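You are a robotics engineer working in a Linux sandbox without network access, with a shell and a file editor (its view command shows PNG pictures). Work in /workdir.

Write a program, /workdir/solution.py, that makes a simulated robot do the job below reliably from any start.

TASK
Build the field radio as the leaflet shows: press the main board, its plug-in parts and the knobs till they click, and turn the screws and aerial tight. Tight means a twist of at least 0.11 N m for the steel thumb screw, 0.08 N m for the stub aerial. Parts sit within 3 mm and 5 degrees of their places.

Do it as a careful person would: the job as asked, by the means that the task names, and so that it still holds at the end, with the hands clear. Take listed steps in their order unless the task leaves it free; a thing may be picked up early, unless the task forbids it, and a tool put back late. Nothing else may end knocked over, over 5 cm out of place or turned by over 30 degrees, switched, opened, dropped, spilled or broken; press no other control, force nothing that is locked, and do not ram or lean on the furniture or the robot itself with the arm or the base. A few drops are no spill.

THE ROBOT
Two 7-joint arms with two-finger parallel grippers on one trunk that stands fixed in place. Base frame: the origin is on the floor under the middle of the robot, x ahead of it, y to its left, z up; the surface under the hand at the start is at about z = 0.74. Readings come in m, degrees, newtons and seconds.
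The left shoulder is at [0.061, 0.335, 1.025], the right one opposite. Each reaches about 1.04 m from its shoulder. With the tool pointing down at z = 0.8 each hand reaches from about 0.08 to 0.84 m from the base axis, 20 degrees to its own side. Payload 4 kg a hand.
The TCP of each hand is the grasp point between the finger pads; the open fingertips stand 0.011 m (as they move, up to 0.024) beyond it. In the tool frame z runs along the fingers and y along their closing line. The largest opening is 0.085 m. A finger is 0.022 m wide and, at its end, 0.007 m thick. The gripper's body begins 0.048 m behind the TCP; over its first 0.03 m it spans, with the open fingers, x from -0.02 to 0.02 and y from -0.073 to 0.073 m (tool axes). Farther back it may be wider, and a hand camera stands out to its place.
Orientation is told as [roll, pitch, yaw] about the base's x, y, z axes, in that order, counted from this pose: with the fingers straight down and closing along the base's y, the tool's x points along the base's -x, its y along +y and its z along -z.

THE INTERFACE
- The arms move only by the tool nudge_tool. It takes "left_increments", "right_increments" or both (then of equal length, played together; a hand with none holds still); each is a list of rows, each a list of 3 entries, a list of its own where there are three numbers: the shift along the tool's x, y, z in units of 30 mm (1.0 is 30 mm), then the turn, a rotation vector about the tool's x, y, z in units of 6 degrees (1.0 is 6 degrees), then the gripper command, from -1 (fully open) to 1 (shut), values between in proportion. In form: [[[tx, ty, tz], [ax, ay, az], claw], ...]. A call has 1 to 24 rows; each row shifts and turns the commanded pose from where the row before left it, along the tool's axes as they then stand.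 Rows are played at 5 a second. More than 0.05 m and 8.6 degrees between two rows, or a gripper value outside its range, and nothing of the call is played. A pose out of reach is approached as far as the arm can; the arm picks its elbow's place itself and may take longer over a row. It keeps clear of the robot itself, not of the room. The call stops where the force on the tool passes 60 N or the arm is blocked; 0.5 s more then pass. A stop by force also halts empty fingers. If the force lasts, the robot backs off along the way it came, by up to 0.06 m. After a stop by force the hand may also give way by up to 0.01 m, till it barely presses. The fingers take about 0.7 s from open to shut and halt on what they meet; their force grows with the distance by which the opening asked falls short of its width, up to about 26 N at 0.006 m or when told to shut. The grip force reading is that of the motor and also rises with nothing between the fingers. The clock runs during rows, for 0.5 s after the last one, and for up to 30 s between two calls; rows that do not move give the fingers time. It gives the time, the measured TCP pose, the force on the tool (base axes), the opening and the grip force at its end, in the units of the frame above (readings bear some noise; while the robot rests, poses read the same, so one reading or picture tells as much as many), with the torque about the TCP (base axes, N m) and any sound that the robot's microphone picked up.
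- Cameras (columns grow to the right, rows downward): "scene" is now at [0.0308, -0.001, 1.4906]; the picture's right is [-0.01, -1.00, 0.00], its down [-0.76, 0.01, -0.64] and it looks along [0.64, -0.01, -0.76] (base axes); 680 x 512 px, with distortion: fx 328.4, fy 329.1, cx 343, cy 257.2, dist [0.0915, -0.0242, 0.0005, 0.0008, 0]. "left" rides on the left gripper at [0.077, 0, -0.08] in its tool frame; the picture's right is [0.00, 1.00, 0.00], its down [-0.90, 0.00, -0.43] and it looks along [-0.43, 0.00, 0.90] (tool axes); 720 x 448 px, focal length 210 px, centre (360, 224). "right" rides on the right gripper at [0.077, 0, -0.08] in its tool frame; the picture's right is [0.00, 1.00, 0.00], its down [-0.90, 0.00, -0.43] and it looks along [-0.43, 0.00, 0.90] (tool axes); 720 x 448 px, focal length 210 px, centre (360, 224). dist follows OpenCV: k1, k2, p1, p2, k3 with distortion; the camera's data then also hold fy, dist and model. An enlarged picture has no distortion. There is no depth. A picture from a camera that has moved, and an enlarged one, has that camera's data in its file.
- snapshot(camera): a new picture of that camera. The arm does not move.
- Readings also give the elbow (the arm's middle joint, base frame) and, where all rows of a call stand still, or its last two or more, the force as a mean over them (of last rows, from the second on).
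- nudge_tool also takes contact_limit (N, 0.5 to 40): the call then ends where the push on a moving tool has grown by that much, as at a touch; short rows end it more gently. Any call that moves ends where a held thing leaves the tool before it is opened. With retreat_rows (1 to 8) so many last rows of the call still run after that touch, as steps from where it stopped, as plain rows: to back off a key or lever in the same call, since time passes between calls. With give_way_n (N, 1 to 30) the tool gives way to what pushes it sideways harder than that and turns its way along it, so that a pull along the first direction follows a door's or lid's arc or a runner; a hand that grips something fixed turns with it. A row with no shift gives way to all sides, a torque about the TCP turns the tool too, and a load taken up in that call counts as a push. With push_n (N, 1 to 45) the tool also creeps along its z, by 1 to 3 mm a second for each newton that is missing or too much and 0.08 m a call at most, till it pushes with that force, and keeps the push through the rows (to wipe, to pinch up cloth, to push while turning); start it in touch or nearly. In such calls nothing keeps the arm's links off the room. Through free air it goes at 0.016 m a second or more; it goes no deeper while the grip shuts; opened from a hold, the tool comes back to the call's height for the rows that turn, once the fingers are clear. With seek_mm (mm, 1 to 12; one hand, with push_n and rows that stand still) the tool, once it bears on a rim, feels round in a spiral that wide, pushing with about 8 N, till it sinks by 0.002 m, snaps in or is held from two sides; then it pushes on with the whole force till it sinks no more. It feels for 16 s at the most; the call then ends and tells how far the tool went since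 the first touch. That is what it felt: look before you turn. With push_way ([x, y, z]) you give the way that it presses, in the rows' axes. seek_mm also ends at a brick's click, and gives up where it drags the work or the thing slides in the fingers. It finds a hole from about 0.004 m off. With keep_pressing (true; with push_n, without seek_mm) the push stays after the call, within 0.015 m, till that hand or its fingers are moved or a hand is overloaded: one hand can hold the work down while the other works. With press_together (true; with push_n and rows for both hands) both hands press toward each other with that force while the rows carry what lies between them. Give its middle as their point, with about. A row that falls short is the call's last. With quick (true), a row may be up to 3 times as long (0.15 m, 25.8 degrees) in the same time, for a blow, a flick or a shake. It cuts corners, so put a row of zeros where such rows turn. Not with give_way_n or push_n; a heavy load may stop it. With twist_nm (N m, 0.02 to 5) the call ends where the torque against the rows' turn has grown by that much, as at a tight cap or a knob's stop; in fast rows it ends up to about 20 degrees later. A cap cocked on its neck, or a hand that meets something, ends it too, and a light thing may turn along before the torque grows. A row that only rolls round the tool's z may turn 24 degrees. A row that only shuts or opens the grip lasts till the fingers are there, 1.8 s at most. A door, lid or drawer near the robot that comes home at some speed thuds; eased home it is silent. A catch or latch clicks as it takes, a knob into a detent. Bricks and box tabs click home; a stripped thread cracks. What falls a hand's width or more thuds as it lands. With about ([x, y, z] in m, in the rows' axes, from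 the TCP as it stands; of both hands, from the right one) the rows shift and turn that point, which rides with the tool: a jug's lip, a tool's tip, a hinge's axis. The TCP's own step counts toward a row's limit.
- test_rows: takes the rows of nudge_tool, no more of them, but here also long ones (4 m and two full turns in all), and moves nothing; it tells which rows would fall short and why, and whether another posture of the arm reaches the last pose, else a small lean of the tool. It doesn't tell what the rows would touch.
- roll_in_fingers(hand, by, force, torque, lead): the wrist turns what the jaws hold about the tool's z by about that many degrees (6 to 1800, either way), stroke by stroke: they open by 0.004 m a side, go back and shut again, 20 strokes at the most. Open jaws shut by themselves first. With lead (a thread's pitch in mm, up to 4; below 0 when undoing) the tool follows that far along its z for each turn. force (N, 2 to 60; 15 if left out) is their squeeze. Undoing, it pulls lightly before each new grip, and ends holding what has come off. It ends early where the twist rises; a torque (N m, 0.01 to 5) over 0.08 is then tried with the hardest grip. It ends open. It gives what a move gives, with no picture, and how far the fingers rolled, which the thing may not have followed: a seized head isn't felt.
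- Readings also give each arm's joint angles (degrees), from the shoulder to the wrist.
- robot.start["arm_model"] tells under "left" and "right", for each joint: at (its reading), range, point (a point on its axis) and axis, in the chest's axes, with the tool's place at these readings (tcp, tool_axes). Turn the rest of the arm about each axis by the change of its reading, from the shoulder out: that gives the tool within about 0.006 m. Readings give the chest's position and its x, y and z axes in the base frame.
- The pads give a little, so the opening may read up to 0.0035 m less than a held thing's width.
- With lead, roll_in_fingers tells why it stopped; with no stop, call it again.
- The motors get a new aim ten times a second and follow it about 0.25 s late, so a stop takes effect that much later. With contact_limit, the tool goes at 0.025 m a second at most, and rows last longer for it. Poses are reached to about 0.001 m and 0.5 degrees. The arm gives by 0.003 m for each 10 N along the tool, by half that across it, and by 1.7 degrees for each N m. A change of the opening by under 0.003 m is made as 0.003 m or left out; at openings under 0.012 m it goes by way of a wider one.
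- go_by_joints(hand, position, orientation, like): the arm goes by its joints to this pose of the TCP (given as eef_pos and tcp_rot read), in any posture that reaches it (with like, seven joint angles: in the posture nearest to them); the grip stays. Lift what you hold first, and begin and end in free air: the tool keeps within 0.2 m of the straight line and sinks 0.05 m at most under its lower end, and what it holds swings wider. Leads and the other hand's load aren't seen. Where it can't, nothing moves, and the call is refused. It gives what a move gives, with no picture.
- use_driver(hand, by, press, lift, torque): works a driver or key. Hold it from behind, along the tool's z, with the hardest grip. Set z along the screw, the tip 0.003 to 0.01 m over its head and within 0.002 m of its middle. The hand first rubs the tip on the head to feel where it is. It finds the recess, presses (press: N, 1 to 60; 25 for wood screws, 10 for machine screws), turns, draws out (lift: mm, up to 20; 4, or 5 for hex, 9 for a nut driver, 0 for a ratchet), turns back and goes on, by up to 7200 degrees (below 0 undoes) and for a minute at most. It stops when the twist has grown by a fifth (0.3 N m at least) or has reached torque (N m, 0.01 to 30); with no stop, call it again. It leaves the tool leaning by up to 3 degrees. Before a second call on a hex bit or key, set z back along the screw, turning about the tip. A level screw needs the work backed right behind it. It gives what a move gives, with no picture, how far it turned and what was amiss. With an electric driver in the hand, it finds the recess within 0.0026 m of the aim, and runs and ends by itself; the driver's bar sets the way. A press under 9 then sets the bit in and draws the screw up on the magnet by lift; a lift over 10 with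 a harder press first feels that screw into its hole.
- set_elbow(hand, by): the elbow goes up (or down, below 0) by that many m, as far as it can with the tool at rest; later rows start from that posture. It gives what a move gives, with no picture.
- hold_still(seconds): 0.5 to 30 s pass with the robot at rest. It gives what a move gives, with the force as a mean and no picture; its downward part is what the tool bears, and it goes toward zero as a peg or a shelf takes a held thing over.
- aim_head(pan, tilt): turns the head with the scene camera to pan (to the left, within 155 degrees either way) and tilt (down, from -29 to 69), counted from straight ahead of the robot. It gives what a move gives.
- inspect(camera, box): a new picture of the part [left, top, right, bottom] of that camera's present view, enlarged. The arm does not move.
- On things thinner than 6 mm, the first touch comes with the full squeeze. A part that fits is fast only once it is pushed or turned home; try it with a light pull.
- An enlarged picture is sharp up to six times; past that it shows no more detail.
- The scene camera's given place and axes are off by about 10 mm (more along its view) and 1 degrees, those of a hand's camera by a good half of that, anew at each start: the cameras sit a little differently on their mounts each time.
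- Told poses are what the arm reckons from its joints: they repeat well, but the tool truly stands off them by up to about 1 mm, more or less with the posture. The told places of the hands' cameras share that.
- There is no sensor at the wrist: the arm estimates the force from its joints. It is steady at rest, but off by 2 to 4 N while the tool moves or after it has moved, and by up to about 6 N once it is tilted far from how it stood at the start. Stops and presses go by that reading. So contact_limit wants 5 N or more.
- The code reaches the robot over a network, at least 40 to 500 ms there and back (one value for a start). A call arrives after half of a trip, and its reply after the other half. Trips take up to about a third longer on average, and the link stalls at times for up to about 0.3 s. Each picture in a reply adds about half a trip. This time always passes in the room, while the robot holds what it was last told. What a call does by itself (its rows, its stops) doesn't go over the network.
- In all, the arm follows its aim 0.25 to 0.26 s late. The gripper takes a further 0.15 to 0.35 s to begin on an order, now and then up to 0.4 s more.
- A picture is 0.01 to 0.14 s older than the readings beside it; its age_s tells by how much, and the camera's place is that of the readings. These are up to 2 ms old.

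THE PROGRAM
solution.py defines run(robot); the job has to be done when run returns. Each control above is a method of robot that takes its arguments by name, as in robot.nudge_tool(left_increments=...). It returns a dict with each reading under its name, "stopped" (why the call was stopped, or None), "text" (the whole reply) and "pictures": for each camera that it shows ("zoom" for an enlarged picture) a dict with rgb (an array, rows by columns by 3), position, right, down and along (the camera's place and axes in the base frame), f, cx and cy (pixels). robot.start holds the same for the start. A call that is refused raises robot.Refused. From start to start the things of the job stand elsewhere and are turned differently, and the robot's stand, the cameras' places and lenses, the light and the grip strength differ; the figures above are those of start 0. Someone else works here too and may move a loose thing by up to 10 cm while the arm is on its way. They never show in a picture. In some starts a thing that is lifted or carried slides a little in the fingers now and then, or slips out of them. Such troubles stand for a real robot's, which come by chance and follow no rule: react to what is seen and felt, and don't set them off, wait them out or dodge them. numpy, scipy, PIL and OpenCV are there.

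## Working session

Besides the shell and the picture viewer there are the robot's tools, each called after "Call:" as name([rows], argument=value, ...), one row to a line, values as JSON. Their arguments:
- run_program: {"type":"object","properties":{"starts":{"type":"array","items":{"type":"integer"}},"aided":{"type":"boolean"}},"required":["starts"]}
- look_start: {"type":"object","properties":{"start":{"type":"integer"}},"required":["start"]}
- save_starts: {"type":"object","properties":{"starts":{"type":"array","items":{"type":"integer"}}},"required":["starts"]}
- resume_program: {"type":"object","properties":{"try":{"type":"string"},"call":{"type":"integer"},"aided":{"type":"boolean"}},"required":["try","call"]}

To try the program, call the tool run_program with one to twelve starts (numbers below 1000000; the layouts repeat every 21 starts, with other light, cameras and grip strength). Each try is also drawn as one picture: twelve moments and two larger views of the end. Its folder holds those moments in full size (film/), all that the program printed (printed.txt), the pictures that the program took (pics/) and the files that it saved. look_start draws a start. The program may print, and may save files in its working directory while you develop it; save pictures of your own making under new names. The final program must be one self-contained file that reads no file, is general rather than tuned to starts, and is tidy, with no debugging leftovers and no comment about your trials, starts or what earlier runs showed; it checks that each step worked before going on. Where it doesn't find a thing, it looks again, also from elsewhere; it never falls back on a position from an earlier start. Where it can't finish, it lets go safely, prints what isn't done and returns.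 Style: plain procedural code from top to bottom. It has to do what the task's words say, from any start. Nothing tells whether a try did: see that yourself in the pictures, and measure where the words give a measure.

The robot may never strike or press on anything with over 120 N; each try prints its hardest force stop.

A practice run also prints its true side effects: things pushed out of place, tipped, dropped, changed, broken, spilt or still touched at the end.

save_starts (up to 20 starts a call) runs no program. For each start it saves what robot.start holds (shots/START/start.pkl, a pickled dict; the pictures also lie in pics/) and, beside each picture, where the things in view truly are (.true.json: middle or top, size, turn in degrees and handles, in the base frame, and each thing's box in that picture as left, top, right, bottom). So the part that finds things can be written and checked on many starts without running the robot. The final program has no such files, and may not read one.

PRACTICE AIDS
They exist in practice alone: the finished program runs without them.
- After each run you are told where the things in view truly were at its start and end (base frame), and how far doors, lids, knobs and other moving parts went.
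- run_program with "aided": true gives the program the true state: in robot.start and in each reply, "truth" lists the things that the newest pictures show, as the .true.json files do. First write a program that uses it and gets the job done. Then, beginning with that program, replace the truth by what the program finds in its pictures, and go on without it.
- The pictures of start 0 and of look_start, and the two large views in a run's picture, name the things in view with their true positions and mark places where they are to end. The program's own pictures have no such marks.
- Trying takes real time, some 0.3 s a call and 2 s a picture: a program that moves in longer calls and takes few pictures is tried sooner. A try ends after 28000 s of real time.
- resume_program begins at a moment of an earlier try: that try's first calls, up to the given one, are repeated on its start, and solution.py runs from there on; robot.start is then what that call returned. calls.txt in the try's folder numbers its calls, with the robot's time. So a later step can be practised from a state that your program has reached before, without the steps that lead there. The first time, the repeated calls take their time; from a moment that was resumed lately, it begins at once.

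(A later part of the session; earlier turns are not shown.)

```bash
cd /workdir; cat src/c_fit.py src/d_search.py
```

```text
# ---------------------------------------------------------------- fitting models to pictures

def project(view, points):
    p = apply(inverse(view['pose']), points)
    return view['centre'] + view['f'] * p[..., :2] / np.maximum(p[..., 2:], 1)


def in_picture(view, uv, margin=0):
    h, w = view['image'].shape[:2]
    return (uv[..., 0] >= margin) & (uv[..., 0] < w - 1 - margin) & (uv[..., 1] >= margin) & (uv[..., 1] < h - 1 - margin)


def shown(view, uv):
    """Which of these pixels lie in the picture and are not masked."""
    result = in_picture(view, uv, 4)
    result[result] = view['mask'][tuple(uv[result].round().astype(int).T[::-1])] == 0
    return result


def match_edges(view, m, T, reach):
    """For the model's visible edge points, the likeliest edge in the picture within reach (mm) across them."""
    i = np.flatnonzero(visible_edges(m, apply(inverse(T), view['pose'][:3, 3])))
    points = apply(T, m['edges'][i, 0])
    uv = project(view, points)
    seen = shown(view, uv)
    i, points, uv = i[seen], points[seen], uv[seen]
    if not len(i):
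        return None
    scale = view['f'] / np.linalg.norm(points - view['pose'][:3, 3], axis=1).mean()
    along = project(view, points + 0.1 * m['edges'][i, 1] @ T[:3, :3].T) - uv
    length = np.linalg.norm(along, axis=1) / (0.1 * scale)
    along = unit(along)
    normal = along[:, ::-1] * [1, -1]
    reach = max(reach * scale, 2.0)
    steps = np.arange(-int(reach) - 2, int(reach) + 3)
    grid = uv[:, None, None] + steps[:, None, None] * normal[:, None, None] + np.array([-1.5, 0, 1.5])[:, None] * along[:, None, None]
    grid = grid.reshape(len(i), -1, 2).astype(np.float32)
    strips = cv2.remap(view['image'], grid[..., 0], grid[..., 1], cv2.INTER_LINEAR, borderMode=cv2.BORDER_REPLICATE)
    strips = strips.reshape(len(i), len(steps), 3, 3)
    profile = strips.mean(2)
    across = np.linalg.norm(profile[:, 2:] - profile[:, :-2], axis=2) / 2
    sideways = np.linalg.norm(strips[:, 1:-1, 2] - strips[:, 1:-1, 0], axis=2) / 3
    contrast = (across - sideways).clip(0) / (profile[:, 1:-1].mean(2) + 30)
    left, mid, right = across[:, :-2], across[:, 1:-1], across[:, 2:]
    strength = contrast[:, 1:-1] / (contrast[:, 1:-1] + 0.04) * ((mid >= left) & (mid > right))
    k = (strength * np.exp(-0.5 * (steps[2:-2] / (0.7 * reach)) ** 2)).argmax(1)
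    rows = np.arange(len(i))
    left, mid, right = left[rows, k], mid[rows, k], right[rows, k]
    offset = steps[2:-2][k] + (0.5 * (left - right) / np.minimum(left - 2 * mid + right, -1e-6)).clip(-1, 1)
    return {'index': i, 'normal': normal, 'target': uv + normal * offset[:, None], 'scale': scale,
            'offset': offset / scale, 'length': length, 'weight': strength[rows, k] ** 2 * length}


def edge_errors(view, m, T, match):
    uv = project(view, apply(T, m['edges'][match['index'], 0]))
    return np.sum((uv - match['target']) * match['normal'], 1) / match['scale']


def refine(views, m, T, spread, reaches, axes=np.eye(3)):
    """The pose near T whose edges fit the pictures best; spread says how far it may go along and about the axes."""
    frame, prior, x = pose(apply(T, m['middle']), axes), 1 / np.square(spread), np.zeros(6)

    def moved(x):
        return frame @ step_of(x) @ inverse(frame) @ T

    def errors(x, matches):
        return np.concatenate([edge_errors(view, m, moved(x), match) for view, match in matches])

    for reach in reaches:
        matches = [(view, match) for view in views if (match := match_edges(view, m, moved(x), reach))]
        if not matches:
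            break
        e = errors(x, matches)
        J = np.stack([(errors(x + d, matches) - e) / 0.01 for d in 0.01 * np.eye(6)], 1)
        weight, dx = np.concatenate([match['weight'] for _, match in matches]), np.zeros(6)
        for width in (0.6, 0.4, 0.3, 0.25):
            w = weight / (1 + ((e + J @ dx) / (width * reach)) ** 2) ** 2 / reach ** 2
            dx = -np.linalg.solve(J.T @ (J * w[:, None]) + np.diag(prior), J.T @ (w * e) + prior * x)
        x = x + dx
    return moved(x)


def support(views, m, T, reach=0.5):
    """The share of the model's visible edges that the pictures bear out."""
    matches = [match for view in views if (match := match_edges(view, m, T, reach))]
    found = sum(np.sum(match['length'] * (match['weight'] > 0.1 * match['length'])
                       * (np.abs(match['offset']) < max(0.7 * reach, 1.2 / match['scale']))) for match in matches)
    return found / max(sum(match['length'].sum() for match in matches), 1)


# ---------------------------------------------------------------- colours

# Log red and log blue over green, counted from the mat's; the least share of that tint that glare leaves;
# its spread; and the range of log brightness against the surroundings.
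NEUTRAL = np.array([0.12, -0.06], np.float32)
COLOURS = {'mat': (0, 0, 1, 0.025, -0.9, 0.4), 'wood': (0.28, -0.37, 0.6, 0.045, -0.8, 0.5),
           'black': (0.12, -0.06, 1, 0.08, -3, -0.6), 'hole': (0.05, -0.1, 1, 0.15, -3, -0.5),
           'metal': (0.12, -0.06, 1, 0.05, -0.6, 1.5), 'steel': (0.12, -0.06, 1, 0.06, -1.3, 1.5), 'grey': (0.12, -0.06, 1, 0.06, -1, 0.5),
           'olive': (0.05, -0.33, 0.6, 0.04, -1.2, 0.3), 'screen': (0.03, -0.3, 0.3, 0.04, -0.3, 0.6),
           'green': (-0.42, -0.48, 0.3, 0.07, -0.8, 0.6), 'blue': (-0.35, 0.6, 0.3, 0.11, -1.5, 0.3),
           'purple': (0.52, 0.66, 0.3, 0.1, -1.6, 0.3), 'red': (1.3, -0.2, 0.2, 0.1, -1.4, 0.4),
           'orange': (0.76, -0.8, 0.5, 0.12, -1.2, 0.6), 'brass': (0.43, -0.85, 0.5, 0.1, -0.8, 0.7)}
MATERIALS = list(COLOURS)


def tints(rgb):
    level = np.log(rgb + np.float32(12))
    return level[..., ::2] - level[..., 1:2]


def mat_tint(rgb):
    """The tint that this camera gives the pale blue mat."""
    found, usual = tints(rgb[::2, ::2][rgb[::2, ::2].min(2) > 50]), np.array([-0.08, -0.01], np.float32)
    for width in (0.09, 0.06, 0.04, 0.03):
        near = np.linalg.norm(found - usual, axis=1) < width
        usual = np.median(found[near], axis=0) if near.any() else usual
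    return usual


def surroundings(rgb, scale):
    """The brightness round each pixel."""
    small = cv2.resize(rgb.mean(2).astype(np.uint8), None, fx=0.3 / scale, fy=0.3 / scale, interpolation=cv2.INTER_AREA)
    return cv2.resize(cv2.medianBlur(cv2.copyMakeBorder(small, *[13] * 4, cv2.BORDER_REFLECT), 27)[13:-13, 13:-13], rgb.shape[1::-1])


def colour_maps(rgb, around, cast, materials):
    """For each material, how much each pixel speaks for it rather than for the bare bench."""
    tint, brightness = tints(rgb) - cast - NEUTRAL, np.log((rgb.mean(2) + 12) / (around + 12))

    def likeness(name):
        red, blue, least, spread, darkest, brightest = COLOURS[name]
        pure = np.float32((red, blue)) - NEUTRAL
        share = np.clip(tint @ pure / (pure @ pure + 1e-9), least, 1.4)
        off = np.square(tint - share[..., None] * pure).sum(2) / spread ** 2
        return np.exp(-0.5 * (off + np.square((brightness - brightness.clip(darkest, brightest)) / 0.2)))

    bench = {name: 3 * likeness(name) for name in ('mat', 'wood')}
    maps = []
    for name in materials:
        other = sum(likely for ground, likely in bench.items() if ground != name)
        mirrored = 0.6 if name in ('metal', 'steel') else 0.2
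        maps.append(np.log((likeness(name) + mirrored * other) / (other + 0.2) + 1e-6).clip(-1.5, 1.5))
    return maps


# ---------------------------------------------------------------- searching pictures for models

def sphere(count):
    z = 1 - (2 * np.arange(count) + 1) / count
    a = np.arange(count) * np.pi * (3 - np.sqrt(5))
    return np.c_[np.sqrt(1 - z ** 2) * np.cos(a), np.sqrt(1 - z ** 2) * np.sin(a), z]


SIGHTS = sphere(300)
BINS = 8


def grid(*axes):
    return np.stack(np.meshgrid(*axes, indexing='ij'), -1).reshape(-1, len(axes)).astype(float)


def span(half, step):
    return step * np.arange(-round(half / step), round(half / step) + 1)


def spread_over(weights, count):
    return np.searchsorted(np.cumsum(weights), (np.arange(count) + 0.5) / count * np.sum(weights))


def aspect(m, sight):
    """What a model shows from one side: points, the way a line runs at each, the map that speaks for it, and its weight."""
    if sight not in m['aspects']:
        eye = m['middle'] + 270 * SIGHTS[sight]
        point, tangent = m['edges'][visible_edges(m, eye), :2].transpose(1, 0, 2)
        across = np.cross(tangent, SIGHTS[sight])
        inside = [hidden_by(m, p + 3 * (p - eye), eye) for p in (point + unit(across), point - unit(across))]
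        outward = unit(across) * (1.0 * inside[1] - inside[0])[:, None]
        lengths = m['spacing'] * np.linalg.norm(across, axis=1)
        outline = lengths * (inside[0] != inside[1])
        lengths = outline + (lengths - outline) * min(1, 0.8 * outline.sum() / (np.sum(lengths - outline) + 1))
        areas = visible_faces(m, eye) * (2 * m['spacing']) ** 2
        ribs = areas * m['ribbed']
        count = int(np.clip(1.6 * m['size'].max(), 44, 300))
        i, j, k, n = spread_over(lengths, count), spread_over(ribs, 12), spread_over(outline, count // 2), spread_over(areas, count)
        colour = np.unique(m['materials'], return_inverse=True)[1]
        parts = [(point[i], tangent[i], 0, lengths.sum() / len(i)),
                 (m['faces'][j, 0], Z, BINS, 3 * ribs.sum() / np.sqrt(areas.sum()) / len(j)),
                 (point[k] + 3 * outward[k], 0, 2 * BINS, 0.4 * outline.sum() / len(k)),
                 (m['dots'], 0, 2 * BINS + 1, 6.0 * ~hidden_by(m, m['dots'], eye) * (SIGHTS[sight, 2] > 0.3)),
                 (m['faces'][n, 0], 0, 2 * BINS + 2 + colour[n], 3 * np.sqrt(areas.sum()) / count)]
        columns = [(p, np.zeros_like(p) + way, np.zeros(len(p), int) + layer, np.zeros(len(p), np.float32) + np.float32(weight))
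                   for p, way, layer, weight in parts]
        m['aspects'][sight] = [np.concatenate(column) for column in zip(*columns)]
    return m['aspects'][sight]


def blank(view, solids, T, margin=0.0):
    """Marks the pixels that these solids cover as telling nothing."""
    for s in solids:
        outline = cv2.convexHull(project(view, apply(T, s['hull'].points)).clip(-9999, 9999).round().astype(np.int32))
        cv2.fillConvexPoly(view['mask'], outline, 1)
        cv2.polylines(view['mask'], [outline], True, 1, int(2 * margin) + 1)


def scale_at(view, point):
    """Pixels per mm."""
    return view['f'] / max(apply(inverse(view['pose']), point)[2], 30)


def edge_maps(image, width):
    """For each of some directions, how clear an edge runs within width pixels; then the same for a grain of many lines."""
    gx, gy = (cv2.Sobel(cv2.GaussianBlur(image, (0, 0), 0.6), -1, *d, scale=1 / 8) for d in ((1, 0), (0, 1)))
    xx, xy, yy = (np.einsum('ijk,ijk->ij', a, b) for a, b in ((gx, gx), (gx, gy), (gy, gy)))
    a = np.arange(BINS, dtype=np.float32)[:, None, None] * np.float32(np.pi / BINS)
    across = np.sqrt((yy * np.cos(a) ** 2 - xy * np.sin(2 * a) + xx * np.sin(a) ** 2).clip(0))
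    contrast = np.square((across - np.roll(across, BINS // 2, 0)).clip(0) / (image.mean(2) + 30))
    disc = cv2.getStructuringElement(cv2.MORPH_ELLIPSE, (width, width))
    maps = [cv2.dilate(c / (c + 0.05 ** 2), disc) for c in contrast]
    grain = [cv2.blur(c / (c + 0.02 ** 2), (7, 7)) for c in contrast]
    return [e - 0.2 - 0.5 * cv2.blur(e, (3 * width + 8,) * 2) for e in maps] + [(3 * g - 0.5).clip(max=1) for g in grain]


def dot_map(image, scale, width):
    """How clear a small round spot lies within width pixels."""
    level = np.log(cv2.GaussianBlur(image.mean(2), (0, 0), 0.55 * scale) + 30)
    xx, xy, yy = (cv2.Sobel(level, -1, *d, scale=scale ** 2 / 4) for d in ((2, 0), (1, 1), (0, 2)))
    weaker = np.square((np.abs(xx + yy) / 2 - np.hypot((xx - yy) / 2, xy)).clip(0))
    return cv2.dilate(weaker / (weaker + 0.05 ** 2), np.ones((width, width))) - 0.3


def corner_map(image):
    """Where edges of several directions meet, as they do on things but not in the wood's grain."""
    level = np.log(cv2.GaussianBlur(image, (0, 0), 0.6) + 30)
    gx, gy = (cv2.Sobel(level, -1, *d, scale=1 / 8) for d in ((1, 0), (0, 1)))
    xx, xy, yy = (cv2.GaussianBlur(np.sum(a * b, 2), (0, 0), 4) for a, b in ((gx, gx), (gx, gy), (gy, gy)))
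    weaker = np.sqrt(((xx + yy) / 2 - np.hypot((xx - yy) / 2, xy)).clip(0))
    return (weaker / 0.025 - 0.5).clip(-0.5, 1.5)


def window(view, corner, size, zoom):
    """Part of a picture, made smaller: its colours, the brightness round them, and which pixels tell something."""
    layers = np.dstack([view['rgb'], view['around']])
    (left, top), (w, h) = corner, np.round(size / zoom).astype(int)
    place = np.float32([[1, 0, -left], [0, 1, -top]])
    part = cv2.resize(cv2.warpAffine(layers, place, (w, h), flags=cv2.INTER_NEAREST, borderMode=cv2.BORDER_REPLICATE),
                      tuple(size), interpolation=cv2.INTER_AREA).astype(np.float32)
    mask = cv2.warpAffine(view['mask'], place, (w, h), flags=cv2.INTER_NEAREST, borderValue=1)
    return np.ascontiguousarray(part[..., :3]), part[..., 3], cv2.resize(mask, tuple(size)) == 0


def oddness(m, poses):
    """From 0 where a model lies in a way that is usual for it, to 1 far from any such way."""
    tilt = angle_between(poses[:, :3, 2], Z)
    return (np.abs(tilt[:, None] - m['usual']).min(1) / 45).clip(max=1)


def scores(views, m, poses, offsets=np.zeros((1, 3)), slack=0.5):
    """How well each of the poses, moved by each of the offsets, accounts for the pictures, within some slack (mm)."""
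    total = np.zeros((len(poses), len(offsets)), np.float32)
    middle = apply(poses, m['middle']).mean(0)
    for view in views:
        zoom = min(1.0, max(2.0 if m['ribbed'].any() else 1.0, 1 / slack) / scale_at(view, middle))
        sights, which = np.unique((unit(apply(inverse(poses), view['pose'][:3, 3]) - m['middle']) @ SIGHTS.T).argmax(1), return_inverse=True)
        points, ways, layers, weights = (np.array(a)[which] for a in zip(*(aspect(m, sight) for sight in sights)))
        uv = project(view, apply(poses, points))
        along = project(view, apply(poses, points + ways)) - uv
        layers = layers + np.round(np.arctan2(along[..., 1], along[..., 0]) / np.pi * BINS).astype(int) % BINS
        moves = np.round((project(view, middle + offsets) - project(view, middle)) * zoom).astype(int)
        margin = (np.abs(moves).max() + 8) / zoom
        uv = uv.clip(-margin, np.add(view['mask'].shape[::-1], margin))
        corner = np.floor(uv.min((0, 1)) - margin)
        w, h = size = np.ceil((uv.max((0, 1)) + margin - corner) * zoom).astype(int)
        rgb, around, telling = window(view, corner, size, zoom)
        scale = zoom * scale_at(view, middle)
        width = 2 * round(slack * scale) + 1
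        colours = colour_maps(rgb, around, view['cast'], np.unique(m['materials']))
        halo = -np.max(colours, 0).clip(0)
        maps = (np.array(edge_maps(rgb, width) + [halo, dot_map(rgb, scale, width)] + colours, np.float32) * telling).ravel()
        u, v = np.moveaxis(((uv - corner + 0.5) * zoom).astype(int), -1, 0)
        cells = (layers * h + v) * w + u
        steps, which = np.unique(moves @ (1, w), return_inverse=True)
        total += np.stack([np.einsum('ij,ij->i', maps.take(cells + step), weights) for step in steps], 1)[:, which]
    return total / len(views) * (1 - 0.15 * oddness(m, poses))[:, None]


def apart(m, A, poses):
    """How far a model's corners lie apart at two poses, on average, after allowing for its symmetry."""
    points = m['corners'][::1 + len(m['corners']) // 12]
    twins = apply(A @ spin(np.arange(m['fold']) * 360 / m['fold']), points)
    return np.linalg.norm(apply(poses, points)[..., None, :, :] - twins, axis=-1).mean(-1).min(-1)


def best_of(views, m, poses, offsets, slack, count, distinct):
    """The best few poses of a search, no two of them alike."""
    table = scores(views, m, poses, offsets, slack)
    i, j = np.unravel_index(np.argsort(-table, axis=None)[:60 * count], table.shape)
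    found, kept = pose(offsets[j]) @ poses[i], []
    while len(found) and len(kept) < count:
        kept.append(found[0])
        found = found[apart(m, found[0], found) > distinct]
    return np.array(kept)


def polish(views, m, poses, spread):
    """Fits the model from each of the poses; gives the best fit and its score."""
    fits = np.array([refine(views, m, T, spread, (1.6, 1, 0.6)) for T in poses])
    merit = np.mean([scores([view], m, fits, grid(span(1, 0.5), span(1, 0.5), [0])).max(1) for view in views], 0)
    return fits[merit.argmax()], merit.max()


def attitudes(m, upright=False):
    """Every way the model may lie, evenly spaced, with its middle over the origin and its lowest point on z = 0."""
    ups = grid(*[range(-2, 3)] * 3)
    ups = unit(ups[(np.abs(ups).max(1) == 2) & (np.degrees(np.arctan2(ups[:, 1], ups[:, 0])) % 360 < 360 / m['fold'])])
    if m['fold'] == ROUND:
        ups = apply(turn(np.outer(np.arange(0, 181, 15), Y)), Z)
    yaws = np.arange(0, 360, 15 if m['size'][0] < 100 else 3)
    poses = (spin(yaws)[:, None] @ swing(Z[None] if upright else ups, Z) @ pose(-m['middle'])).reshape(-1, 4, 4)
    return pose(-np.outer(apply(poses, m['corners'])[..., 2].min(1), Z)) @ poses


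def views_of(views, point, count=2):
    """The views that show the surroundings of a point best, all from one hand."""
    def worth(view):
        return shown(view, project(view, point + grid(span(16, 8), span(16, 8), [0]))).sum() * scale_at(view, point) ** 0.1

    ranked = [view for view in sorted(views, key=worth, reverse=True) if worth(view) > 8]
    return [view for view in ranked if view['hand'] == ranked[0]['hand']][:count]


def plan_view(views, material, height, lowest=-1.5, cell=2.0):
    """From above: how much each place at this height looks like a material; 0 where it wasn't seen."""
    corner, size = PLAN_CORNER, (PLAN_SIZE[0] // 2, PLAN_SIZE[1] // 2)
    total, seen = np.zeros((2, *size), np.float32)
    ground = np.array([(0, 0), (0, 100), (100, 0), (100, 100)], np.float32)
    for view in views:
        if 'colours' not in view:
            zoom = min(1.0, 0.8 / view['scale'])
            rgb, around, _ = window(view, (0, 0), np.round(np.multiply(view['mask'].shape[::-1], zoom)).astype(int), zoom)
            view['colours'] = dict(zip(MATERIALS, np.float16(colour_maps(rgb, around, view['cast'], MATERIALS))))
            view['colours']['corners'] = corner_map(rgb)
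        likely = cv2.resize(np.float32(view['colours'][material]).clip(lowest), view['mask'].shape[::-1])
        near = view['pose'][:3, 3] + view['pose'][:3, 2] * 100
        spots = ground + np.float32((near[:2] - corner) / cell - 50)
        uv = project(view, np.c_[corner + cell * spots, np.full(4, height)])
        to_plan = cv2.getPerspectiveTransform(np.float32(uv), spots[:, ::-1].copy())
        telling = np.float32(view['mask'] == 0)
        total += cv2.warpPerspective(likely * telling, to_plan, size[::-1])
        seen += cv2.warpPerspective(telling, to_plan, size[::-1])
    return total / np.maximum(seen, 1)


def peaks(plan, width, count, least=0.1):
    """The cells where a plan, evened out over some width, is highest."""
    even = cv2.GaussianBlur(plan.clip(0), (0, 0), width / 3)
    top = np.argwhere((even == cv2.dilate(even, np.ones((int(width) | 1,) * 2, np.uint8))) & (even > least))
    return top[np.argsort(-even[tuple(top.T)])[:count]]


def home_in(views, m, T, reach):
    """The pose of a large upright thing that stands within reach (mm) of T, and its score."""
    for step in (reach / 7, max(1.0, reach / 20), 1.0):
        ray = unit(T[:3, 3] - views[0]['pose'][:3, 3])
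        poses = (pose(np.outer(span(min(8 * step, 20), min(2 * step, 5)), ray))[:, None] @ T @ spin(span(1.8 * step, 0.6 * step))).reshape(-1, 4, 4)
        found = best_of(views, m, poses, grid(span(7 * step, step), span(7 * step, step), [0]), step, 4, 2)
        T = found[0]
    return polish(views, m, found, (3, 3, 5, 2, 2, 2))
```

```bash
cd /workdir; cat src/d_world.py src/e_robot.py
```

```text
# ---------------------------------------------------------------- the relief: how high things stand, per square mm

TABLE = 740
PLAN_CORNER = np.array([250, -800])
PLAN_SIZE = (850, 1750)


def cells_of(points):
    cell = (np.asarray(points)[..., :2] - PLAN_CORNER + 0.5).astype(int)
    return cell[..., 0].clip(0, PLAN_SIZE[0] - 1), cell[..., 1].clip(0, PLAN_SIZE[1] - 1)


def clearance(relief, points):
    """How far the lowest of the points stays above the relief."""
    return (points[..., 2] - relief[cells_of(points)]).min(-1)


def upright_crossing(planes, xy):
    """The heights between which plumb lines run inside a convex shape."""
    slope = np.where(np.abs(planes[:, 2]) < 1e-6, 1e-6, planes[:, 2])
    z = -(xy @ planes[:, :2].T + planes[:, 3]) / slope
    return np.where(slope < 0, z, -np.inf).max(1), np.where(slope > 0, z, np.inf).min(1)


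def imprint(m, T):
    """The cells under a model, with the height of its top over each."""
    parts = []
    for s, (outer, inner, _, _) in zip(m['solids'], m['shapes']):
        corners = apply(T, s['hull'].points)[:, :2]
        xy = grid(*(np.arange(np.floor(low), high + 1) for low, high in zip(corners.min(0), corners.max(0))))
        bottom, top = upright_crossing(outer @ inverse(T) - (0, 0, 0, 0.3), xy)
        if inner is not None:
            floor, rim = upright_crossing(inner @ inverse(T) + (0, 0, 0, 0.2), xy)
            top = np.where((floor < rim) & (rim > top - 0.7), floor - 0.6, top)
        parts.append(np.c_[xy, top][top > bottom])
    points = np.vstack(parts)
    return cells_of(points), points[:, 2].astype(np.float32) - 0.3


def new_thing(kind, T):
    thing = {'kind': kind, 'model': MODELS[kind], 'done': False}
    put(thing, T)
    return thing


def put(thing, T):
    """Notes where a thing is; None while it is in a hand or lost."""
    thing['pose'] = T
    thing['imprint'] = None if T is None else imprint(thing['model'], T)


def middle_of(thing):
    return apply(thing['pose'], thing['model']['middle'])


def standing(job, *but):
    return [thing for thing in job['things'] if thing['pose'] is not None and not any(thing is other for other in but)]


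def named(job, kind):
    return [thing for thing in job['things'] if thing['kind'] == kind]


def relief_of(job, *but):
    relief = job['ground'].copy()
    for thing in standing(job, *but):
        np.maximum.at(relief, *thing['imprint'])
    return relief


def padded(relief, by):
    return cv2.dilate(relief, cv2.getStructuringElement(cv2.MORPH_ELLIPSE, (2 * by + 1,) * 2))


def update_relief(job):
    job['padded relief'] = padded(relief_of(job), 12)


# ---------------------------------------------------------------- the arms

HANDS = ('left', 'right')
DOWN = turn((0, 180, 0))
SHOULDER = {'left': np.array([60, 330, 1025]), 'right': np.array([60, -330, 1025])}
UPPER_ARM, FOREARM, WRIST = 420.8, 314.3, 309.5
REACH = 730
PARKED = {'left': shift(330, 520, 1050) @ spin(190) @ DOWN, 'right': shift(330, -520, 1050) @ spin(170) @ DOWN}


class Trouble(Exception):
    """A step did not work out; it may be tried again."""


def call(job, name, **arguments):
    try:
        reply = getattr(job['robot'], name)(**arguments)
    except job['robot'].Refused as refusal:
        raise Trouble(f'{name} was refused: {refusal}') from None
    trace(job, name, arguments, reply) #dev
    if 'left_eef_pos' in reply:
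        job['now'] = reply
    return reply


def tool_of(job, hand):
    now = job['now']
    axes = Rotation.from_euler('xyz', now[f'{hand}_tcp_rot'], degrees=True).as_matrix()
    return pose(1000 * np.array(now[f'{hand}_eef_pos']), axes) @ DOWN


def opening_of(job, hand):
    return 1000 * job['now'][f'{hand}_gripper_width']


def force_of(job, hand):
    return np.array(job['now'][f'{hand}_contact_force'])


def lean_of(T):
    """How far the tool is tilted from pointing down."""
    return angle_between(T[..., :3, 2], -Z)


def arm_of(hand, T):
    """From the shoulder to the middle of the wrist."""
    return T[..., :3, 3] - WRIST * T[..., :3, 2] - SHOULDER[hand]


def roll_of(hand, T):
    """About what the last joint reads at a tool pose."""
    ahead = arm_of(hand, T) * (1, 1, 0)
    across, along = np.sum(ahead * T[..., :3, 1], -1), np.sum(ahead * T[..., :3, 0], -1)
    return -np.sign(SHOULDER[hand][1]) * np.degrees(np.arctan2(across, along))


def in_reach(hand, T, spare=0.0):
    arm = arm_of(hand, T)
    length = np.linalg.norm(arm, axis=-1)
    slope = np.degrees(np.arccos(np.clip((length ** 2 + FOREARM ** 2 - UPPER_ARM ** 2) / (2 * length * FOREARM), -1, 1)))
    bend = angle_between(arm, T[..., :3, 2]) - 0.6 * slope
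    return ((length < REACH - spare) & (length > 320) & (arm[..., 0] > 150) & (bend < 110)
            & (np.abs(roll_of(hand, T)) < 155))


def drawn_in(hand, path):
    """A path moved toward the shoulder where it is out of reach."""
    arm = arm_of(hand, path)
    excess = np.linalg.norm(arm[:, :2], axis=1) - np.sqrt(REACH ** 2 - arm[:, 2] ** 2)
    return pose(-unit(arm * (1, 1, 0)) * excess.clip(0)[:, None]) @ path


def straight(A, B, step=48.0, angle=8.4):
    """Evenly spaced poses from A (left out) to B."""
    distance, turned = gap(A, B)
    count = max(1, int(np.ceil(max(distance / step, turned / angle))))
    s = np.arange(1, count + 1)[:, None] / count
    return pose(A[:3, 3] + s * (B[:3, 3] - A[:3, 3]), (A @ turn(s * rotvec_of(inverse(A) @ B)))[:, :3, :3])


def rows_of(job, hand, path):
    poses = np.concatenate([[tool_of(job, hand)], path])
    steps = inverse(poses[:-1]) @ poses[1:]
    return [[(move / 30).tolist(), (rotvec / 6).tolist(), job['claw'][hand]]
            for move, rotvec in zip(steps[:, :3, 3], rotvec_of(steps))]


def play(job, hand, path, **options):
    rows = rows_of(job, hand, path)
    for i in range(0, len(rows), 24):
        reply = call(job, 'nudge_tool', **{f'{hand}_increments': rows[i:i + 24]}, **options)
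        if reply['stopped']:
            break
    return reply


def move(job, hand, B, step=48.0, **options):
    return play(job, hand, straight(tool_of(job, hand), B, step), **options)


def stay(job, hand, rows=1, **options):
    return play(job, hand, [tool_of(job, hand)] * rows, **options)


def set_claw(job, hand, opening):
    job['claw'][hand] = float(np.clip(1 - opening / 42.5, -1, 1))


def grip(job, hand, opening):
    set_claw(job, hand, opening)
    return stay(job, hand)


def feasible(job, hand, path):
    picks = np.unique(np.linspace(0, len(path) - 1, 24).round().astype(int))
    return 'every row' in call(job, 'test_rows', **{f'{hand}_increments': rows_of(job, hand, path[picks])})['text']


def crossings(job, hand, A, B):
    """Ways from A to B that move the wrist in a line, one for each sense of turning; the likelier comes first."""
    tilts = [rotvec_of(swing(-Z, T[:3, 2])) for T in (A, B)]
    yaws = [rotvec_of(turn(-tilt) @ T @ DOWN)[2] for tilt, T in zip(tilts, (A, B))]
    short = wrapped(yaws[1] - yaws[0])
    ways = []
    for sweep in (short, short - np.copysign(360, short)):
        s = np.linspace(0, 1, 61)[:, None]
        axes = (turn(tilts[0] + s * (tilts[1] - tilts[0])) @ spin(yaws[0] + s[:, 0] * sweep) @ DOWN)[:, :3, :3]
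        wrists = [apply(T, -WRIST * Z) for T in (A, B)]
        position = wrists[0] + s * (wrists[1] - wrists[0]) + WRIST * axes[:, :, 2]
        position[:, 2] = A[2, 3] + s[:, 0] * (B[2, 3] - A[2, 3])
        way = pose(position, axes)
        rolls = np.unwrap(roll_of(hand, way), period=360)
        ways.append((abs(rolls[-1] - rolls[0] + job['now'][f'{hand}_joint angles'][6]), way))
    return [way for _, way in sorted(ways, key=lambda item: item[0])]


def headroom(job, hand, tools):
    """How far the hand and its load stay above everything at these poses."""
    points = np.vstack([p[::3] for p in gripper_points(round(max(opening_of(job, hand), 42.5 * (1 - job['claw'][hand]))))])
    if job['held'][hand]:
        thing, held = job['held'][hand]
        points = np.vstack([points, apply(held, thing['model']['edges'][::5, 0])])
    return clearance(job['padded relief'], apply(tools, points))


def lifted_clear(job, hand, way):
    """A way raised so that the hand and its load pass over everything."""
    heights = way[:, 2, 3] + np.maximum(0, 15 - headroom(job, hand, way))
    heights = np.minimum(np.maximum.accumulate(heights), np.maximum.accumulate(heights[::-1])[::-1])
    raised = way.copy()
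    raised[:, 2, 3] = heights
    return np.concatenate([straight(way[0], raised[0], 4), raised[1:], straight(raised[-1], way[-1], 4)])


def paced(A, path):
    """As few poses of a path as the limits of a row allow."""
    poses = np.concatenate([[A], path])
    distance, angle = gap(poses[:-1], poses[1:])
    bends = angle_between(*(np.diff(poses[i:len(poses) - 1 + i, :3, 3], axis=0) + 1e-6 for i in (0, 1)))
    corners = np.r_[(bends > 35) & (np.minimum(distance[:-1], distance[1:]) > 1), True]
    kept, last = [], A
    for i, T in enumerate(path):
        if corners[i] or np.any(np.greater(gap(last, path[i + 1]), (48, 8.4))):
            kept.extend(straight(last, T))
            last = T
    return np.array(kept)


def travel(job, hand, B):
    """Takes the tool to a pose, over whatever lies between."""
    for _ in range(2):
        A = tool_of(job, hand)
        for way in crossings(job, hand, A, B):
            path = paced(A, drawn_in(hand, lifted_clear(job, hand, way)))
            if feasible(job, hand, path):
                play(job, hand, path)
                break
        else:
            change_posture(job, hand, B)
        if np.all(np.less(gap(tool_of(job, hand), B), (15, 3))):
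            return
    job['beyond'][hand].append(B)
    raise Trouble(f'the {hand} arm did not get where it should')


def change_posture(job, hand, B):
    """Goes by the joints, well above the bench, where rows alone cannot."""
    A, above = drawn_in(hand, np.array([shift(z=max(0, 960 - T[2, 3])) @ T for T in (tool_of(job, hand), B)]))
    move(job, hand, A)
    call(job, 'go_by_joints', hand=hand, position=(above[:3, 3] / 1000).tolist(),
         orientation=Rotation.from_matrix((above @ DOWN)[:3, :3]).as_euler('xyz', degrees=True).tolist())


def take_turn(job, hand):
    """Gets the other arm out of the way."""
    other = HANDS[1 - HANDS.index(hand)]
    if gap(tool_of(job, other), PARKED[other])[0] > 30:
        travel(job, other, PARKED[other])


# ---------------------------------------------------------------- the hand cameras

def camera_pose(picture):
    u, _, vt = np.linalg.svd(np.stack([picture['right'], picture['down'], picture['along']], 1))
    return pose(1000 * np.array(picture['position']), u @ vt)


def wide_view(job, hand, T):
    """The geometry of the hand camera's whole picture with the tool at T."""
    lens = job['lens'][hand]
    return {'pose': T @ lens['told'] @ lens['error'], 'f': lens['f'], 'centre': lens['centre']}


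def view_of(job, hand, shot, point):
    """A picture of what lies round a point, made ready for searching and fitting."""
    told, lens = camera_pose(shot), job['lens'][hand]
    view = {'hand': hand, 'told': told, 'pose': told @ lens['error'], 'f': shot['f'], 'cast': lens['cast'],
            'centre': np.array([shot['cx'], shot['cy']]) - 0.5, 'rgb': shot['rgb'],
            'image': cv2.GaussianBlur(shot['rgb'].astype(np.float32), (0, 0), 0.8),
            'tool': tool_of(job, hand), 'opening': opening_of(job, hand), 'load': job['held'][hand]}
    view['scale'] = scale_at(view, point)
    view['around'] = surroundings(view['rgb'], view['scale'])
    mask_fingers(view)
    return view


def mask_fingers(view):
    view['mask'] = np.zeros(view['rgb'].shape[:2], np.uint8)
    blank(view, pad_solids(view['opening']) + finger_solids(view['opening']), view['tool'], view['f'] / 120)


def picture(job, hand, points):
    """A view enlarged as far as it can be with all these points in it."""
    size = job['lens'][hand]['size']
    uv = project(wide_view(job, hand, tool_of(job, hand)), points)
    half = size / 2 * np.clip((np.ptp(uv, axis=0) / size).max(), 1 / 6, 1)
    middle = np.clip((uv.min(0) + uv.max(0)) / 2, half, size - half)
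    corners = [int(c) for c in np.r_[middle - half, middle + half].round()]
    return view_of(job, hand, call(job, 'inspect', camera=hand, box=corners)['pictures']['zoom'], points.mean(0))


TILTS = [np.zeros(3)] + [tilt * apply(spin(way), X) for tilt in (15, 30, 45, 60) for way in range(0, 360, 45)]
ATTITUDES = np.array([turn(tilt) @ spin(yaw) @ DOWN for tilt in TILTS for yaw in range(0, 360, 30)])


def look_pose(job, hand, eye, points, roll):
    """The handiest tool pose that puts the camera at the eye and shows the points ahead of the fingers, and its cost."""
    camera = job['lens'][hand]['told']
    T = pose(eye - apply(ATTITUDES, camera[:3, 3])) @ ATTITUDES
    seen = apply(inverse(T @ camera), points)
    across, down = np.moveaxis(seen[..., :2] / np.maximum(seen[..., 2:], 1), -1, 0)
    shown = (np.abs(across).max(1) < 1.3) & (down.min(1) > -1.0) & (down.max(1) < 0.45)
    cost = np.abs(roll_of(hand, T) - roll) / 60 + lean_of(T) / 40 + 2 * np.hypot(across.mean(1), down.mean(1))
    hand_points = np.vstack([p[::3] for p in gripper_points(85)])
    for i in sorted(np.flatnonzero(shown & in_reach(hand, T, 3)), key=cost.__getitem__):
        if clearance(job['padded relief'], apply(T[i], hand_points)) > 15:
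            return T[i], cost[i]
    return None, np.inf


def look(job, hand, eyes, points, roll=None):
    """A view of the points from the best of the (eye, cost) pairs, or None where the hand gets to none."""
    roll = job['now'][f'{hand}_joint angles'][6] if roll is None else roll
    options = [(*look_pose(job, hand, eye, points, roll), extra) for eye, extra in eyes]
    T = min(options, key=lambda option: option[1] + option[2])[0]
    if T is None:
        return None
    take_turn(job, hand)
    set_claw(job, hand, 85)
    travel(job, hand, T)
    return picture(job, hand, points)


def new_job(robot):
    job = {'robot': robot, 'now': robot.start, 'claw': dict.fromkeys(HANDS, -1.0), 'held': dict.fromkeys(HANDS),
           'beyond': {hand: [] for hand in HANDS}, 'lens': {}, 'things': [], 'ground': np.full(PLAN_SIZE, TABLE + 150, np.float32)}
    update_relief(job)
    for hand in HANDS:
        first = robot.start['pictures'][hand]
        job['lens'][hand] = {'told': inverse(tool_of(job, hand)) @ camera_pose(first), 'error': pose(), 'f': first['f'],
                             'centre': np.array([first['cx'], first['cy']]), 'size': np.array(first['rgb'].shape[1::-1]),
                             'cast': mat_tint(first['rgb'])}
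    return job
```

```bash
cd /workdir; cat src/f_scene.py
```

```text
# ---------------------------------------------------------------- finding the things

HOLDERS = [f'{kind} holder' for kind in ('tuner', 'processor', 'display', 'crystal', 'buzzer')]
COUNTS = {'screw': 4, 'knob': 3}
UPRIGHT = ['case', 'lid', 'board', 'bar', 'aerial'] + HOLDERS

# Things are sought group by group, the most striking first; each shows itself by these materials, over this width.
GROUPS = [{'lid': (['olive'], 150)}, {'board': (['green'], 90)}, {'bar': (['black'], 120)},
          {'battery': (['orange', 'corners'], 45), 'display': (['screen', 'purple'], 35), 'processor': (['blue'], 35), 'tuner': (['red'], 30)},
          dict.fromkeys(HOLDERS, (['black', 'corners'], 22)), dict.fromkeys(['knob', 'buzzer', 'aerial'], (['black', 'corners'], 22)),
          {'shield': (['metal', 'corners'], 40), 'screw': (['metal', 'corners'], 22), 'crystal': (['metal', 'corners'], 22)}]
SIGNS = {'case': (['olive'], 150), **{kind: signs for group in GROUPS for kind, signs in group.items()}}

# What each thing scores in clear view.
CLEAR = {'case': 700, 'lid': 600, 'board': 500, 'bar': 350, 'battery': 200, 'display': 190, 'processor': 190, 'tuner': 130, 'knob': 130,
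         'buzzer': 95, 'aerial': 150, 'shield': 180, 'screw': 125, 'crystal': 75, **dict.fromkeys(HOLDERS, 180)}


def halved(plan):
    return plan[::2, ::2]


def find_mat(views):
    """Roughly where the mat lies, or None."""
    blue = np.uint8(plan_view(views, 'mat', TABLE + 12) > 0.3)
    blue = cv2.morphologyEx(cv2.morphologyEx(blue, cv2.MORPH_OPEN, np.ones((3, 3))), cv2.MORPH_CLOSE, np.ones((25, 25)))
    outlines = cv2.findContours(blue, cv2.RETR_EXTERNAL, cv2.CHAIN_APPROX_SIMPLE)[0]
    if not outlines:
        return None
    corners = PLAN_CORNER + 2 * cv2.boxPoints(cv2.minAreaRect(max(outlines, key=cv2.contourArea)))[:, ::-1]
    short, long = sorted(np.diff(corners[:3], axis=0), key=np.linalg.norm)
    if np.abs(np.linalg.norm([long, short], axis=1) - MODELS['mat']['size'][:2]).max() > 50:
        return None
    return shift(*corners.mean(0), TABLE + 12) @ spin(np.degrees(np.arctan2(long[1], long[0])) % 180 - 180)


def lay_ground(job, views, mat):
    """The table with the mat on it; whatever else hides the table behind the mat's front edge counts as tall."""
    ground = np.full(PLAN_SIZE, mat[2, 3] - 12, np.float32)
    cells, heights = imprint(MODELS['mat'], mat)
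    ground[cells] = heights
    bare = np.uint8(cv2.blur(plan_view(views, 'wood', TABLE), (3, 3)) > -0.3) | halved(padded(ground, 12) > mat[2, 3] - 6)
    bare = cv2.morphologyEx(bare, cv2.MORPH_OPEN, np.ones((5, 5)))
    bare |= cv2.erode(cv2.dilate(bare, np.ones((33, 33))), np.ones((65, 65)))
    behind = np.arange(PLAN_SIZE[0])[:, None] - cells[0].min()
    tall = (cv2.resize(bare, PLAN_SIZE[::-1], interpolation=cv2.INTER_NEAREST) == 0) & (behind > 50)
    ground[tall] += 300
    job['bench'] = ~tall & (behind > -70)
    job['ground'], job['mat'] = ground, mat
    update_relief(job)


def spots_for(job, views, kind, count, area=True):
    """Places that look as if this kind of thing might lie there."""
    materials, width = SIGNS[kind]
    level = job['mat'][2, 3] + (20 if kind in ('case', 'lid', 'board') else 8)
    free = halved(job['bench'] & area & (padded(relief_of(job) - job['ground'], 1) < 1))
    plan = np.mean([plan_view(views, name, level, 0) for name in materials], 0) * free
    return [np.r_[PLAN_CORNER + 2 * cell, level] for cell in peaks(plan, width / 2, count, 0.08)]


def fit_at(job, views, kind, spot):
    """The way a thing of this kind would best lie near a spot, with its score."""
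    m, seen = MODELS[kind], views_of(views, spot, 4 if kind in ('lid', 'board', 'bar') else 2)
    if not seen:
        return None, -np.inf
    poses = attitudes(m, kind in UPRIGHT)[:1 if kind == 'aerial' else None]
    floors = job['ground'][cells_of(spot + grid(span(20, 10), span(20, 10), [0]))].clip(max=job['mat'][2, 3])
    if m['size'][0] > 100:
        poses = shift(*spot[:2], floors.max() + 10 * (kind in ('lid', 'board'))) @ poses
        return home_in(seen, m, best_of(seen, m, poses, grid(span(40, 5), span(40, 5), [0]), 4, 1, 0)[0], 14)
    around = span(max(9, 0.36 * m['size'].max()), 3)
    offsets = grid(around, around, [np.ptp(floors)] if kind in UPRIGHT else np.arange(0, np.ptp(floors) + 7, 5.9))
    rough = best_of(seen, m, shift(*spot[:2], floors.min()) @ poses, offsets, 1.5, 8, 2.5)
    if kind in UPRIGHT:
        return polish(seen, m, rough, (3, 3, 1, 1, 1, 8))
    poses = (rough[:, None] @ about(turn(grid(*[span(9, 9)] * 3)), m['middle'])).reshape(-1, 4, 4)
    return polish(seen, m, best_of(seen, m, poses, grid(*[span(3, 1.5)] * 3), 0.8, 5, 1.5), (3, 3, 3, 10, 10, 10))


def overlaps(job, kind, T):
    """Whether a thing at this pose would share its room with another one."""
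    points = apply(T, MODELS[kind]['faces'][:, 0])
    for thing in standing(job):
        local = apply(inverse(thing['pose']), points)
        near = local[np.all(np.abs(local - thing['model']['middle']) < thing['model']['size'] / 2 + 1, axis=1)]
        if len(near) > 0.1 * len(points) and thing['kind'] not in ('case', 'bar'):
            if np.sum(depth_in(planes_of(ConvexHull(thing['model']['corners'])), near) > -0.5) > 0.15 * len(points):
                return True
    return False


def lost(job, kind):
    held = [load[0] for load in job['held'].values() if load]
    return [thing for thing in named(job, kind) if thing['pose'] is None and not any(thing is other for other in held)]


def missing(job, kind):
    return COUNTS.get(kind, 1) - len(named(job, kind)) + len(lost(job, kind))


def note(job, kind, T):
    if not lost(job, kind):
        job['things'].append(new_thing(kind, None))
    thing = lost(job, kind)[0]
    put(thing, T)
    return thing


def locate(job, views, area=True):
    """Finds in the views those things whose places aren't known."""
    for view in views:
        mask_fingers(view)
        for thing in standing(job):
            blank(view, thing['model']['solids'], thing['pose'])
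    for least in (0.6, 0.4):
        for group in GROUPS:
            kinds = [kind for kind in group if missing(job, kind)]
            found, spots = [], {}
            for kind in kinds:
                alike = sum(missing(job, other) for other in kinds if SIGNS[other] == SIGNS[kind])
                key = str(SIGNS[kind])
                spots[key] = spots[key] if key in spots else spots_for(job, views, kind, alike + (4 if least > 0.5 else 8) + alike // 2, area)
                found += [(*fit_at(job, views, kind, spot), kind) for spot in spots[key]]
            for T, score, kind in sorted(found, key=lambda item: -item[1] / CLEAR[item[2]]):
                if score > least * CLEAR[kind] and missing(job, kind) and not overlaps(job, kind, T):
                    note(job, kind, T)['score'] = score
                    for view in views:
                        blank(view, MODELS[kind]['solids'], T)
            job['dbg'] = job.get('dbg', []) + found #dev
    update_relief(job)


# ---------------------------------------------------------------- calibrating the hand cameras on the case

MOUNT_SPREAD = np.array([4, 4, 6, 0.5, 0.5, 0.5])
ARM_SPREAD = np.array([0.5, 0.5, 0.5, 0.1, 0.1, 0.1])
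CASE_POINTS = box(200, 100, 3, 36)
PAD_POINTS = box(22, 85, -20, 8)


def sighting(view, T, points):
    """Where a view shows these points of a fitted model, and how finely."""
    return project(view, apply(T, points)), scale_at(view, T[:3, 3])


def mount_from(views, sightings, case, fingers=None):
    """The camera's mounting error and the case's pose that agree best with the sightings of the case and the pads."""
    def misfit(x):
        error, T, slips = step_of(x[:6]), case @ shift(*x[6:9]) @ spin(x[9]), x[10:].reshape(-1, 6)
        parts = [x[:6] / MOUNT_SPREAD, [(T[2, 3] - TABLE - 12) / 3], np.ravel(slips / ARM_SPREAD)]
        for view, slip, (uv, scale) in zip(views, slips, sightings):
            truly = view['tool'] @ step_of(slip) @ inverse(view['tool']) @ view['told'] @ error
            parts.append(np.ravel(project({**view, 'pose': truly}, apply(T, CASE_POINTS)) - uv) / scale / 0.25)
        if fingers:
            view, (uv, scale) = fingers
            parts.append(np.ravel(project({**view, 'pose': view['told'] @ error}, apply(view['tool'], PAD_POINTS)) - uv) / scale / 0.2)
        return np.concatenate(parts)

    x = least_squares(misfit, np.zeros(10 + 6 * len(views)), loss='soft_l1').x
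    return step_of(x[:6]), case @ shift(*x[6:9]) @ spin(x[9])


def calibrate(views, fingers, case):
    """The mounting error of a hand's camera and the pose of the case, from views of the case and one of the open pads."""
    sightings = [sighting(view, home_in([view], MODELS['case'], case, 28)[0], CASE_POINTS) for view in views]
    error, case = mount_from(views, sightings, case)
    fingers = {**fingers, 'pose': fingers['told'] @ error, 'mask': np.zeros_like(fingers['mask'])}
    pads, tool = model(pad_solids(fingers['opening'])), fingers['tool']
    ray = unit(tool[:3, 3] - fingers['pose'][:3, 3])
    poses = (pose(np.outer(span(3, 0.75), ray))[:, None] @ tool @ spin(span(1.5, 0.5))).reshape(-1, 4, 4)
    rough = best_of([fingers], pads, poses, grid(span(4, 0.5), span(4, 0.5), [0]) @ fingers['pose'][:3, :3].T, 0.4, 5, 0.8)
    fits = [refine([fingers], pads, T, (1, 1, 1, 0.5, 0.5, 0.5), (0.6, 0.4, 0.4)) for T in rough]
    fit = max(fits, key=lambda T: support([fingers], pads, T, reach=0.4))
    return mount_from(views, sightings, case, (fingers, sighting(fingers, fit, PAD_POINTS)))


# ---------------------------------------------------------------- the survey

def wide_picture(job, hand, shot=None):
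    shot = shot or call(job, 'snapshot', camera=hand)['pictures'][hand]
    return view_of(job, hand, shot, np.r_[camera_pose(shot)[:2, 3], TABLE])


def aim(job, hand, eye, tilt):
    """Puts the camera at the eye, with the fingers behind it and pointing ahead by some tilt."""
    axes = turn((0, -tilt, 0)) @ spin(180) @ DOWN
    take_turn(job, hand)
    set_claw(job, hand, 85)
    travel(job, hand, drawn_in(hand, (pose(eye - apply(axes, job['lens'][hand]['told'][:3, 3])) @ axes)[None])[0])


def find_case(job):
    """Maps the bench and finds the case on it, roughly."""
    views = [wide_picture(job, hand, job['now']['pictures'][hand]) for hand in HANDS]
    for side in (100, 300, 0, None):
        mat = find_mat(views)
        if mat is not None:
            lay_ground(job, views, mat)
            fits = [fit_at(job, [view], 'case', spot) for view in views for spot in spots_for(job, [view], 'case', 3)]
            T, score = max(fits, key=lambda fit: fit[1], default=(None, 0))
            keep('find_case', views, fits=fits) #dev
            if score > 0.4 * CLEAR['case']:
                return views, T
        if side is None:
            raise Trouble('the case is not to be seen')
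        views = []
        for hand in HANDS:
            aim(job, hand, (520, np.sign(SHOULDER[hand][1]) * side, 1150), 35)
            views.append(wide_picture(job, hand))


def calibrate_on(job, hand, case):
    """Learns how a hand's camera is mounted by viewing the case from three sides; gives the case's pose."""
    middle, points = case[:3, 3], apply(case, box(230, 130, 0, 40))
    eyes = [(middle + apply(spin(way), (away, 0, 215)), away / 100) for way in range(0, 360, 45) for away in (90, 160, 240)]
    views = [look(job, hand, eyes, points, roll) for roll in (100, -100)]
    aim(job, hand, middle + (-140, 50 * np.sign(SHOULDER[hand][1]), 260), 32)
    views = [picture(job, hand, points)] + [view for view in views if view]
    fingers = picture(job, hand, apply(tool_of(job, hand), box(30, 110, -35, 20)))
    case = max((home_in(views[:1], MODELS['case'], case @ spin(way), 28) for way in (0, 180)), key=lambda fit: fit[1])[0]
    job['lens'][hand]['error'], case = calibrate(views, fingers, case)
    keep('calibrate', views + [fingers], case=case, error=job['lens'][hand]['error']) #dev
    return case


def strips(job, hand, lanes):
    """Close views, from two sides, of lanes across the mat."""
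    views = []
    for ahead, tilt, order in ((-180, 35, lanes), (40, 8, lanes[::-1])):
        for y in order:
            middle = np.array([job['mat'][0, 3], y, job['mat'][2, 3]])
            aim(job, hand, middle + (ahead, 0, 285), tilt)
            views += [picture(job, hand, middle + box(165, 310, 0, 0, x)) for x in (-150, 5, 160)]
    return views


def lanes_for(job, hand, lanes=None):
    lanes = job['mat'][1, 3] + np.array([405, 135, -135, -405]) if lanes is None else lanes
    return [y for y in lanes if (y > 0) == (hand == 'left')]


def look_again(job, lanes=None):
    """Looks for whatever is missing, along some lanes or all of them."""
    views = [view for hand in HANDS for view in strips(job, hand, lanes_for(job, hand, lanes))]
    locate(job, views)
    keep('look_again', views) #dev


def survey(job):
    wide, case = find_case(job)
    radio = note(job, 'case', case)
    job['ground'] = np.maximum(job['ground'], TABLE + 100)
    update_relief(job)
    views = []
    for hand in HANDS:
        put(radio, calibrate_on(job, hand, radio['pose']))
        wide.append(wide_picture(job, hand))
        views += strips(job, hand, lanes_for(job, hand))
    mat = job['mat']
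    mat[2, 3] = radio['pose'][2, 3]
    mat = home_in(wide[-1:], MODELS['mat'], mat, 14)[0]
    lay_ground(job, wide[-2:] + views, shift(*mat[:2, 3], radio['pose'][2, 3]) @ spin(rotvec_of(mat)[2]))
    radio['done'] = True
    locate(job, views)
    keep('survey', wide + views, mat=job['mat']) #dev
```

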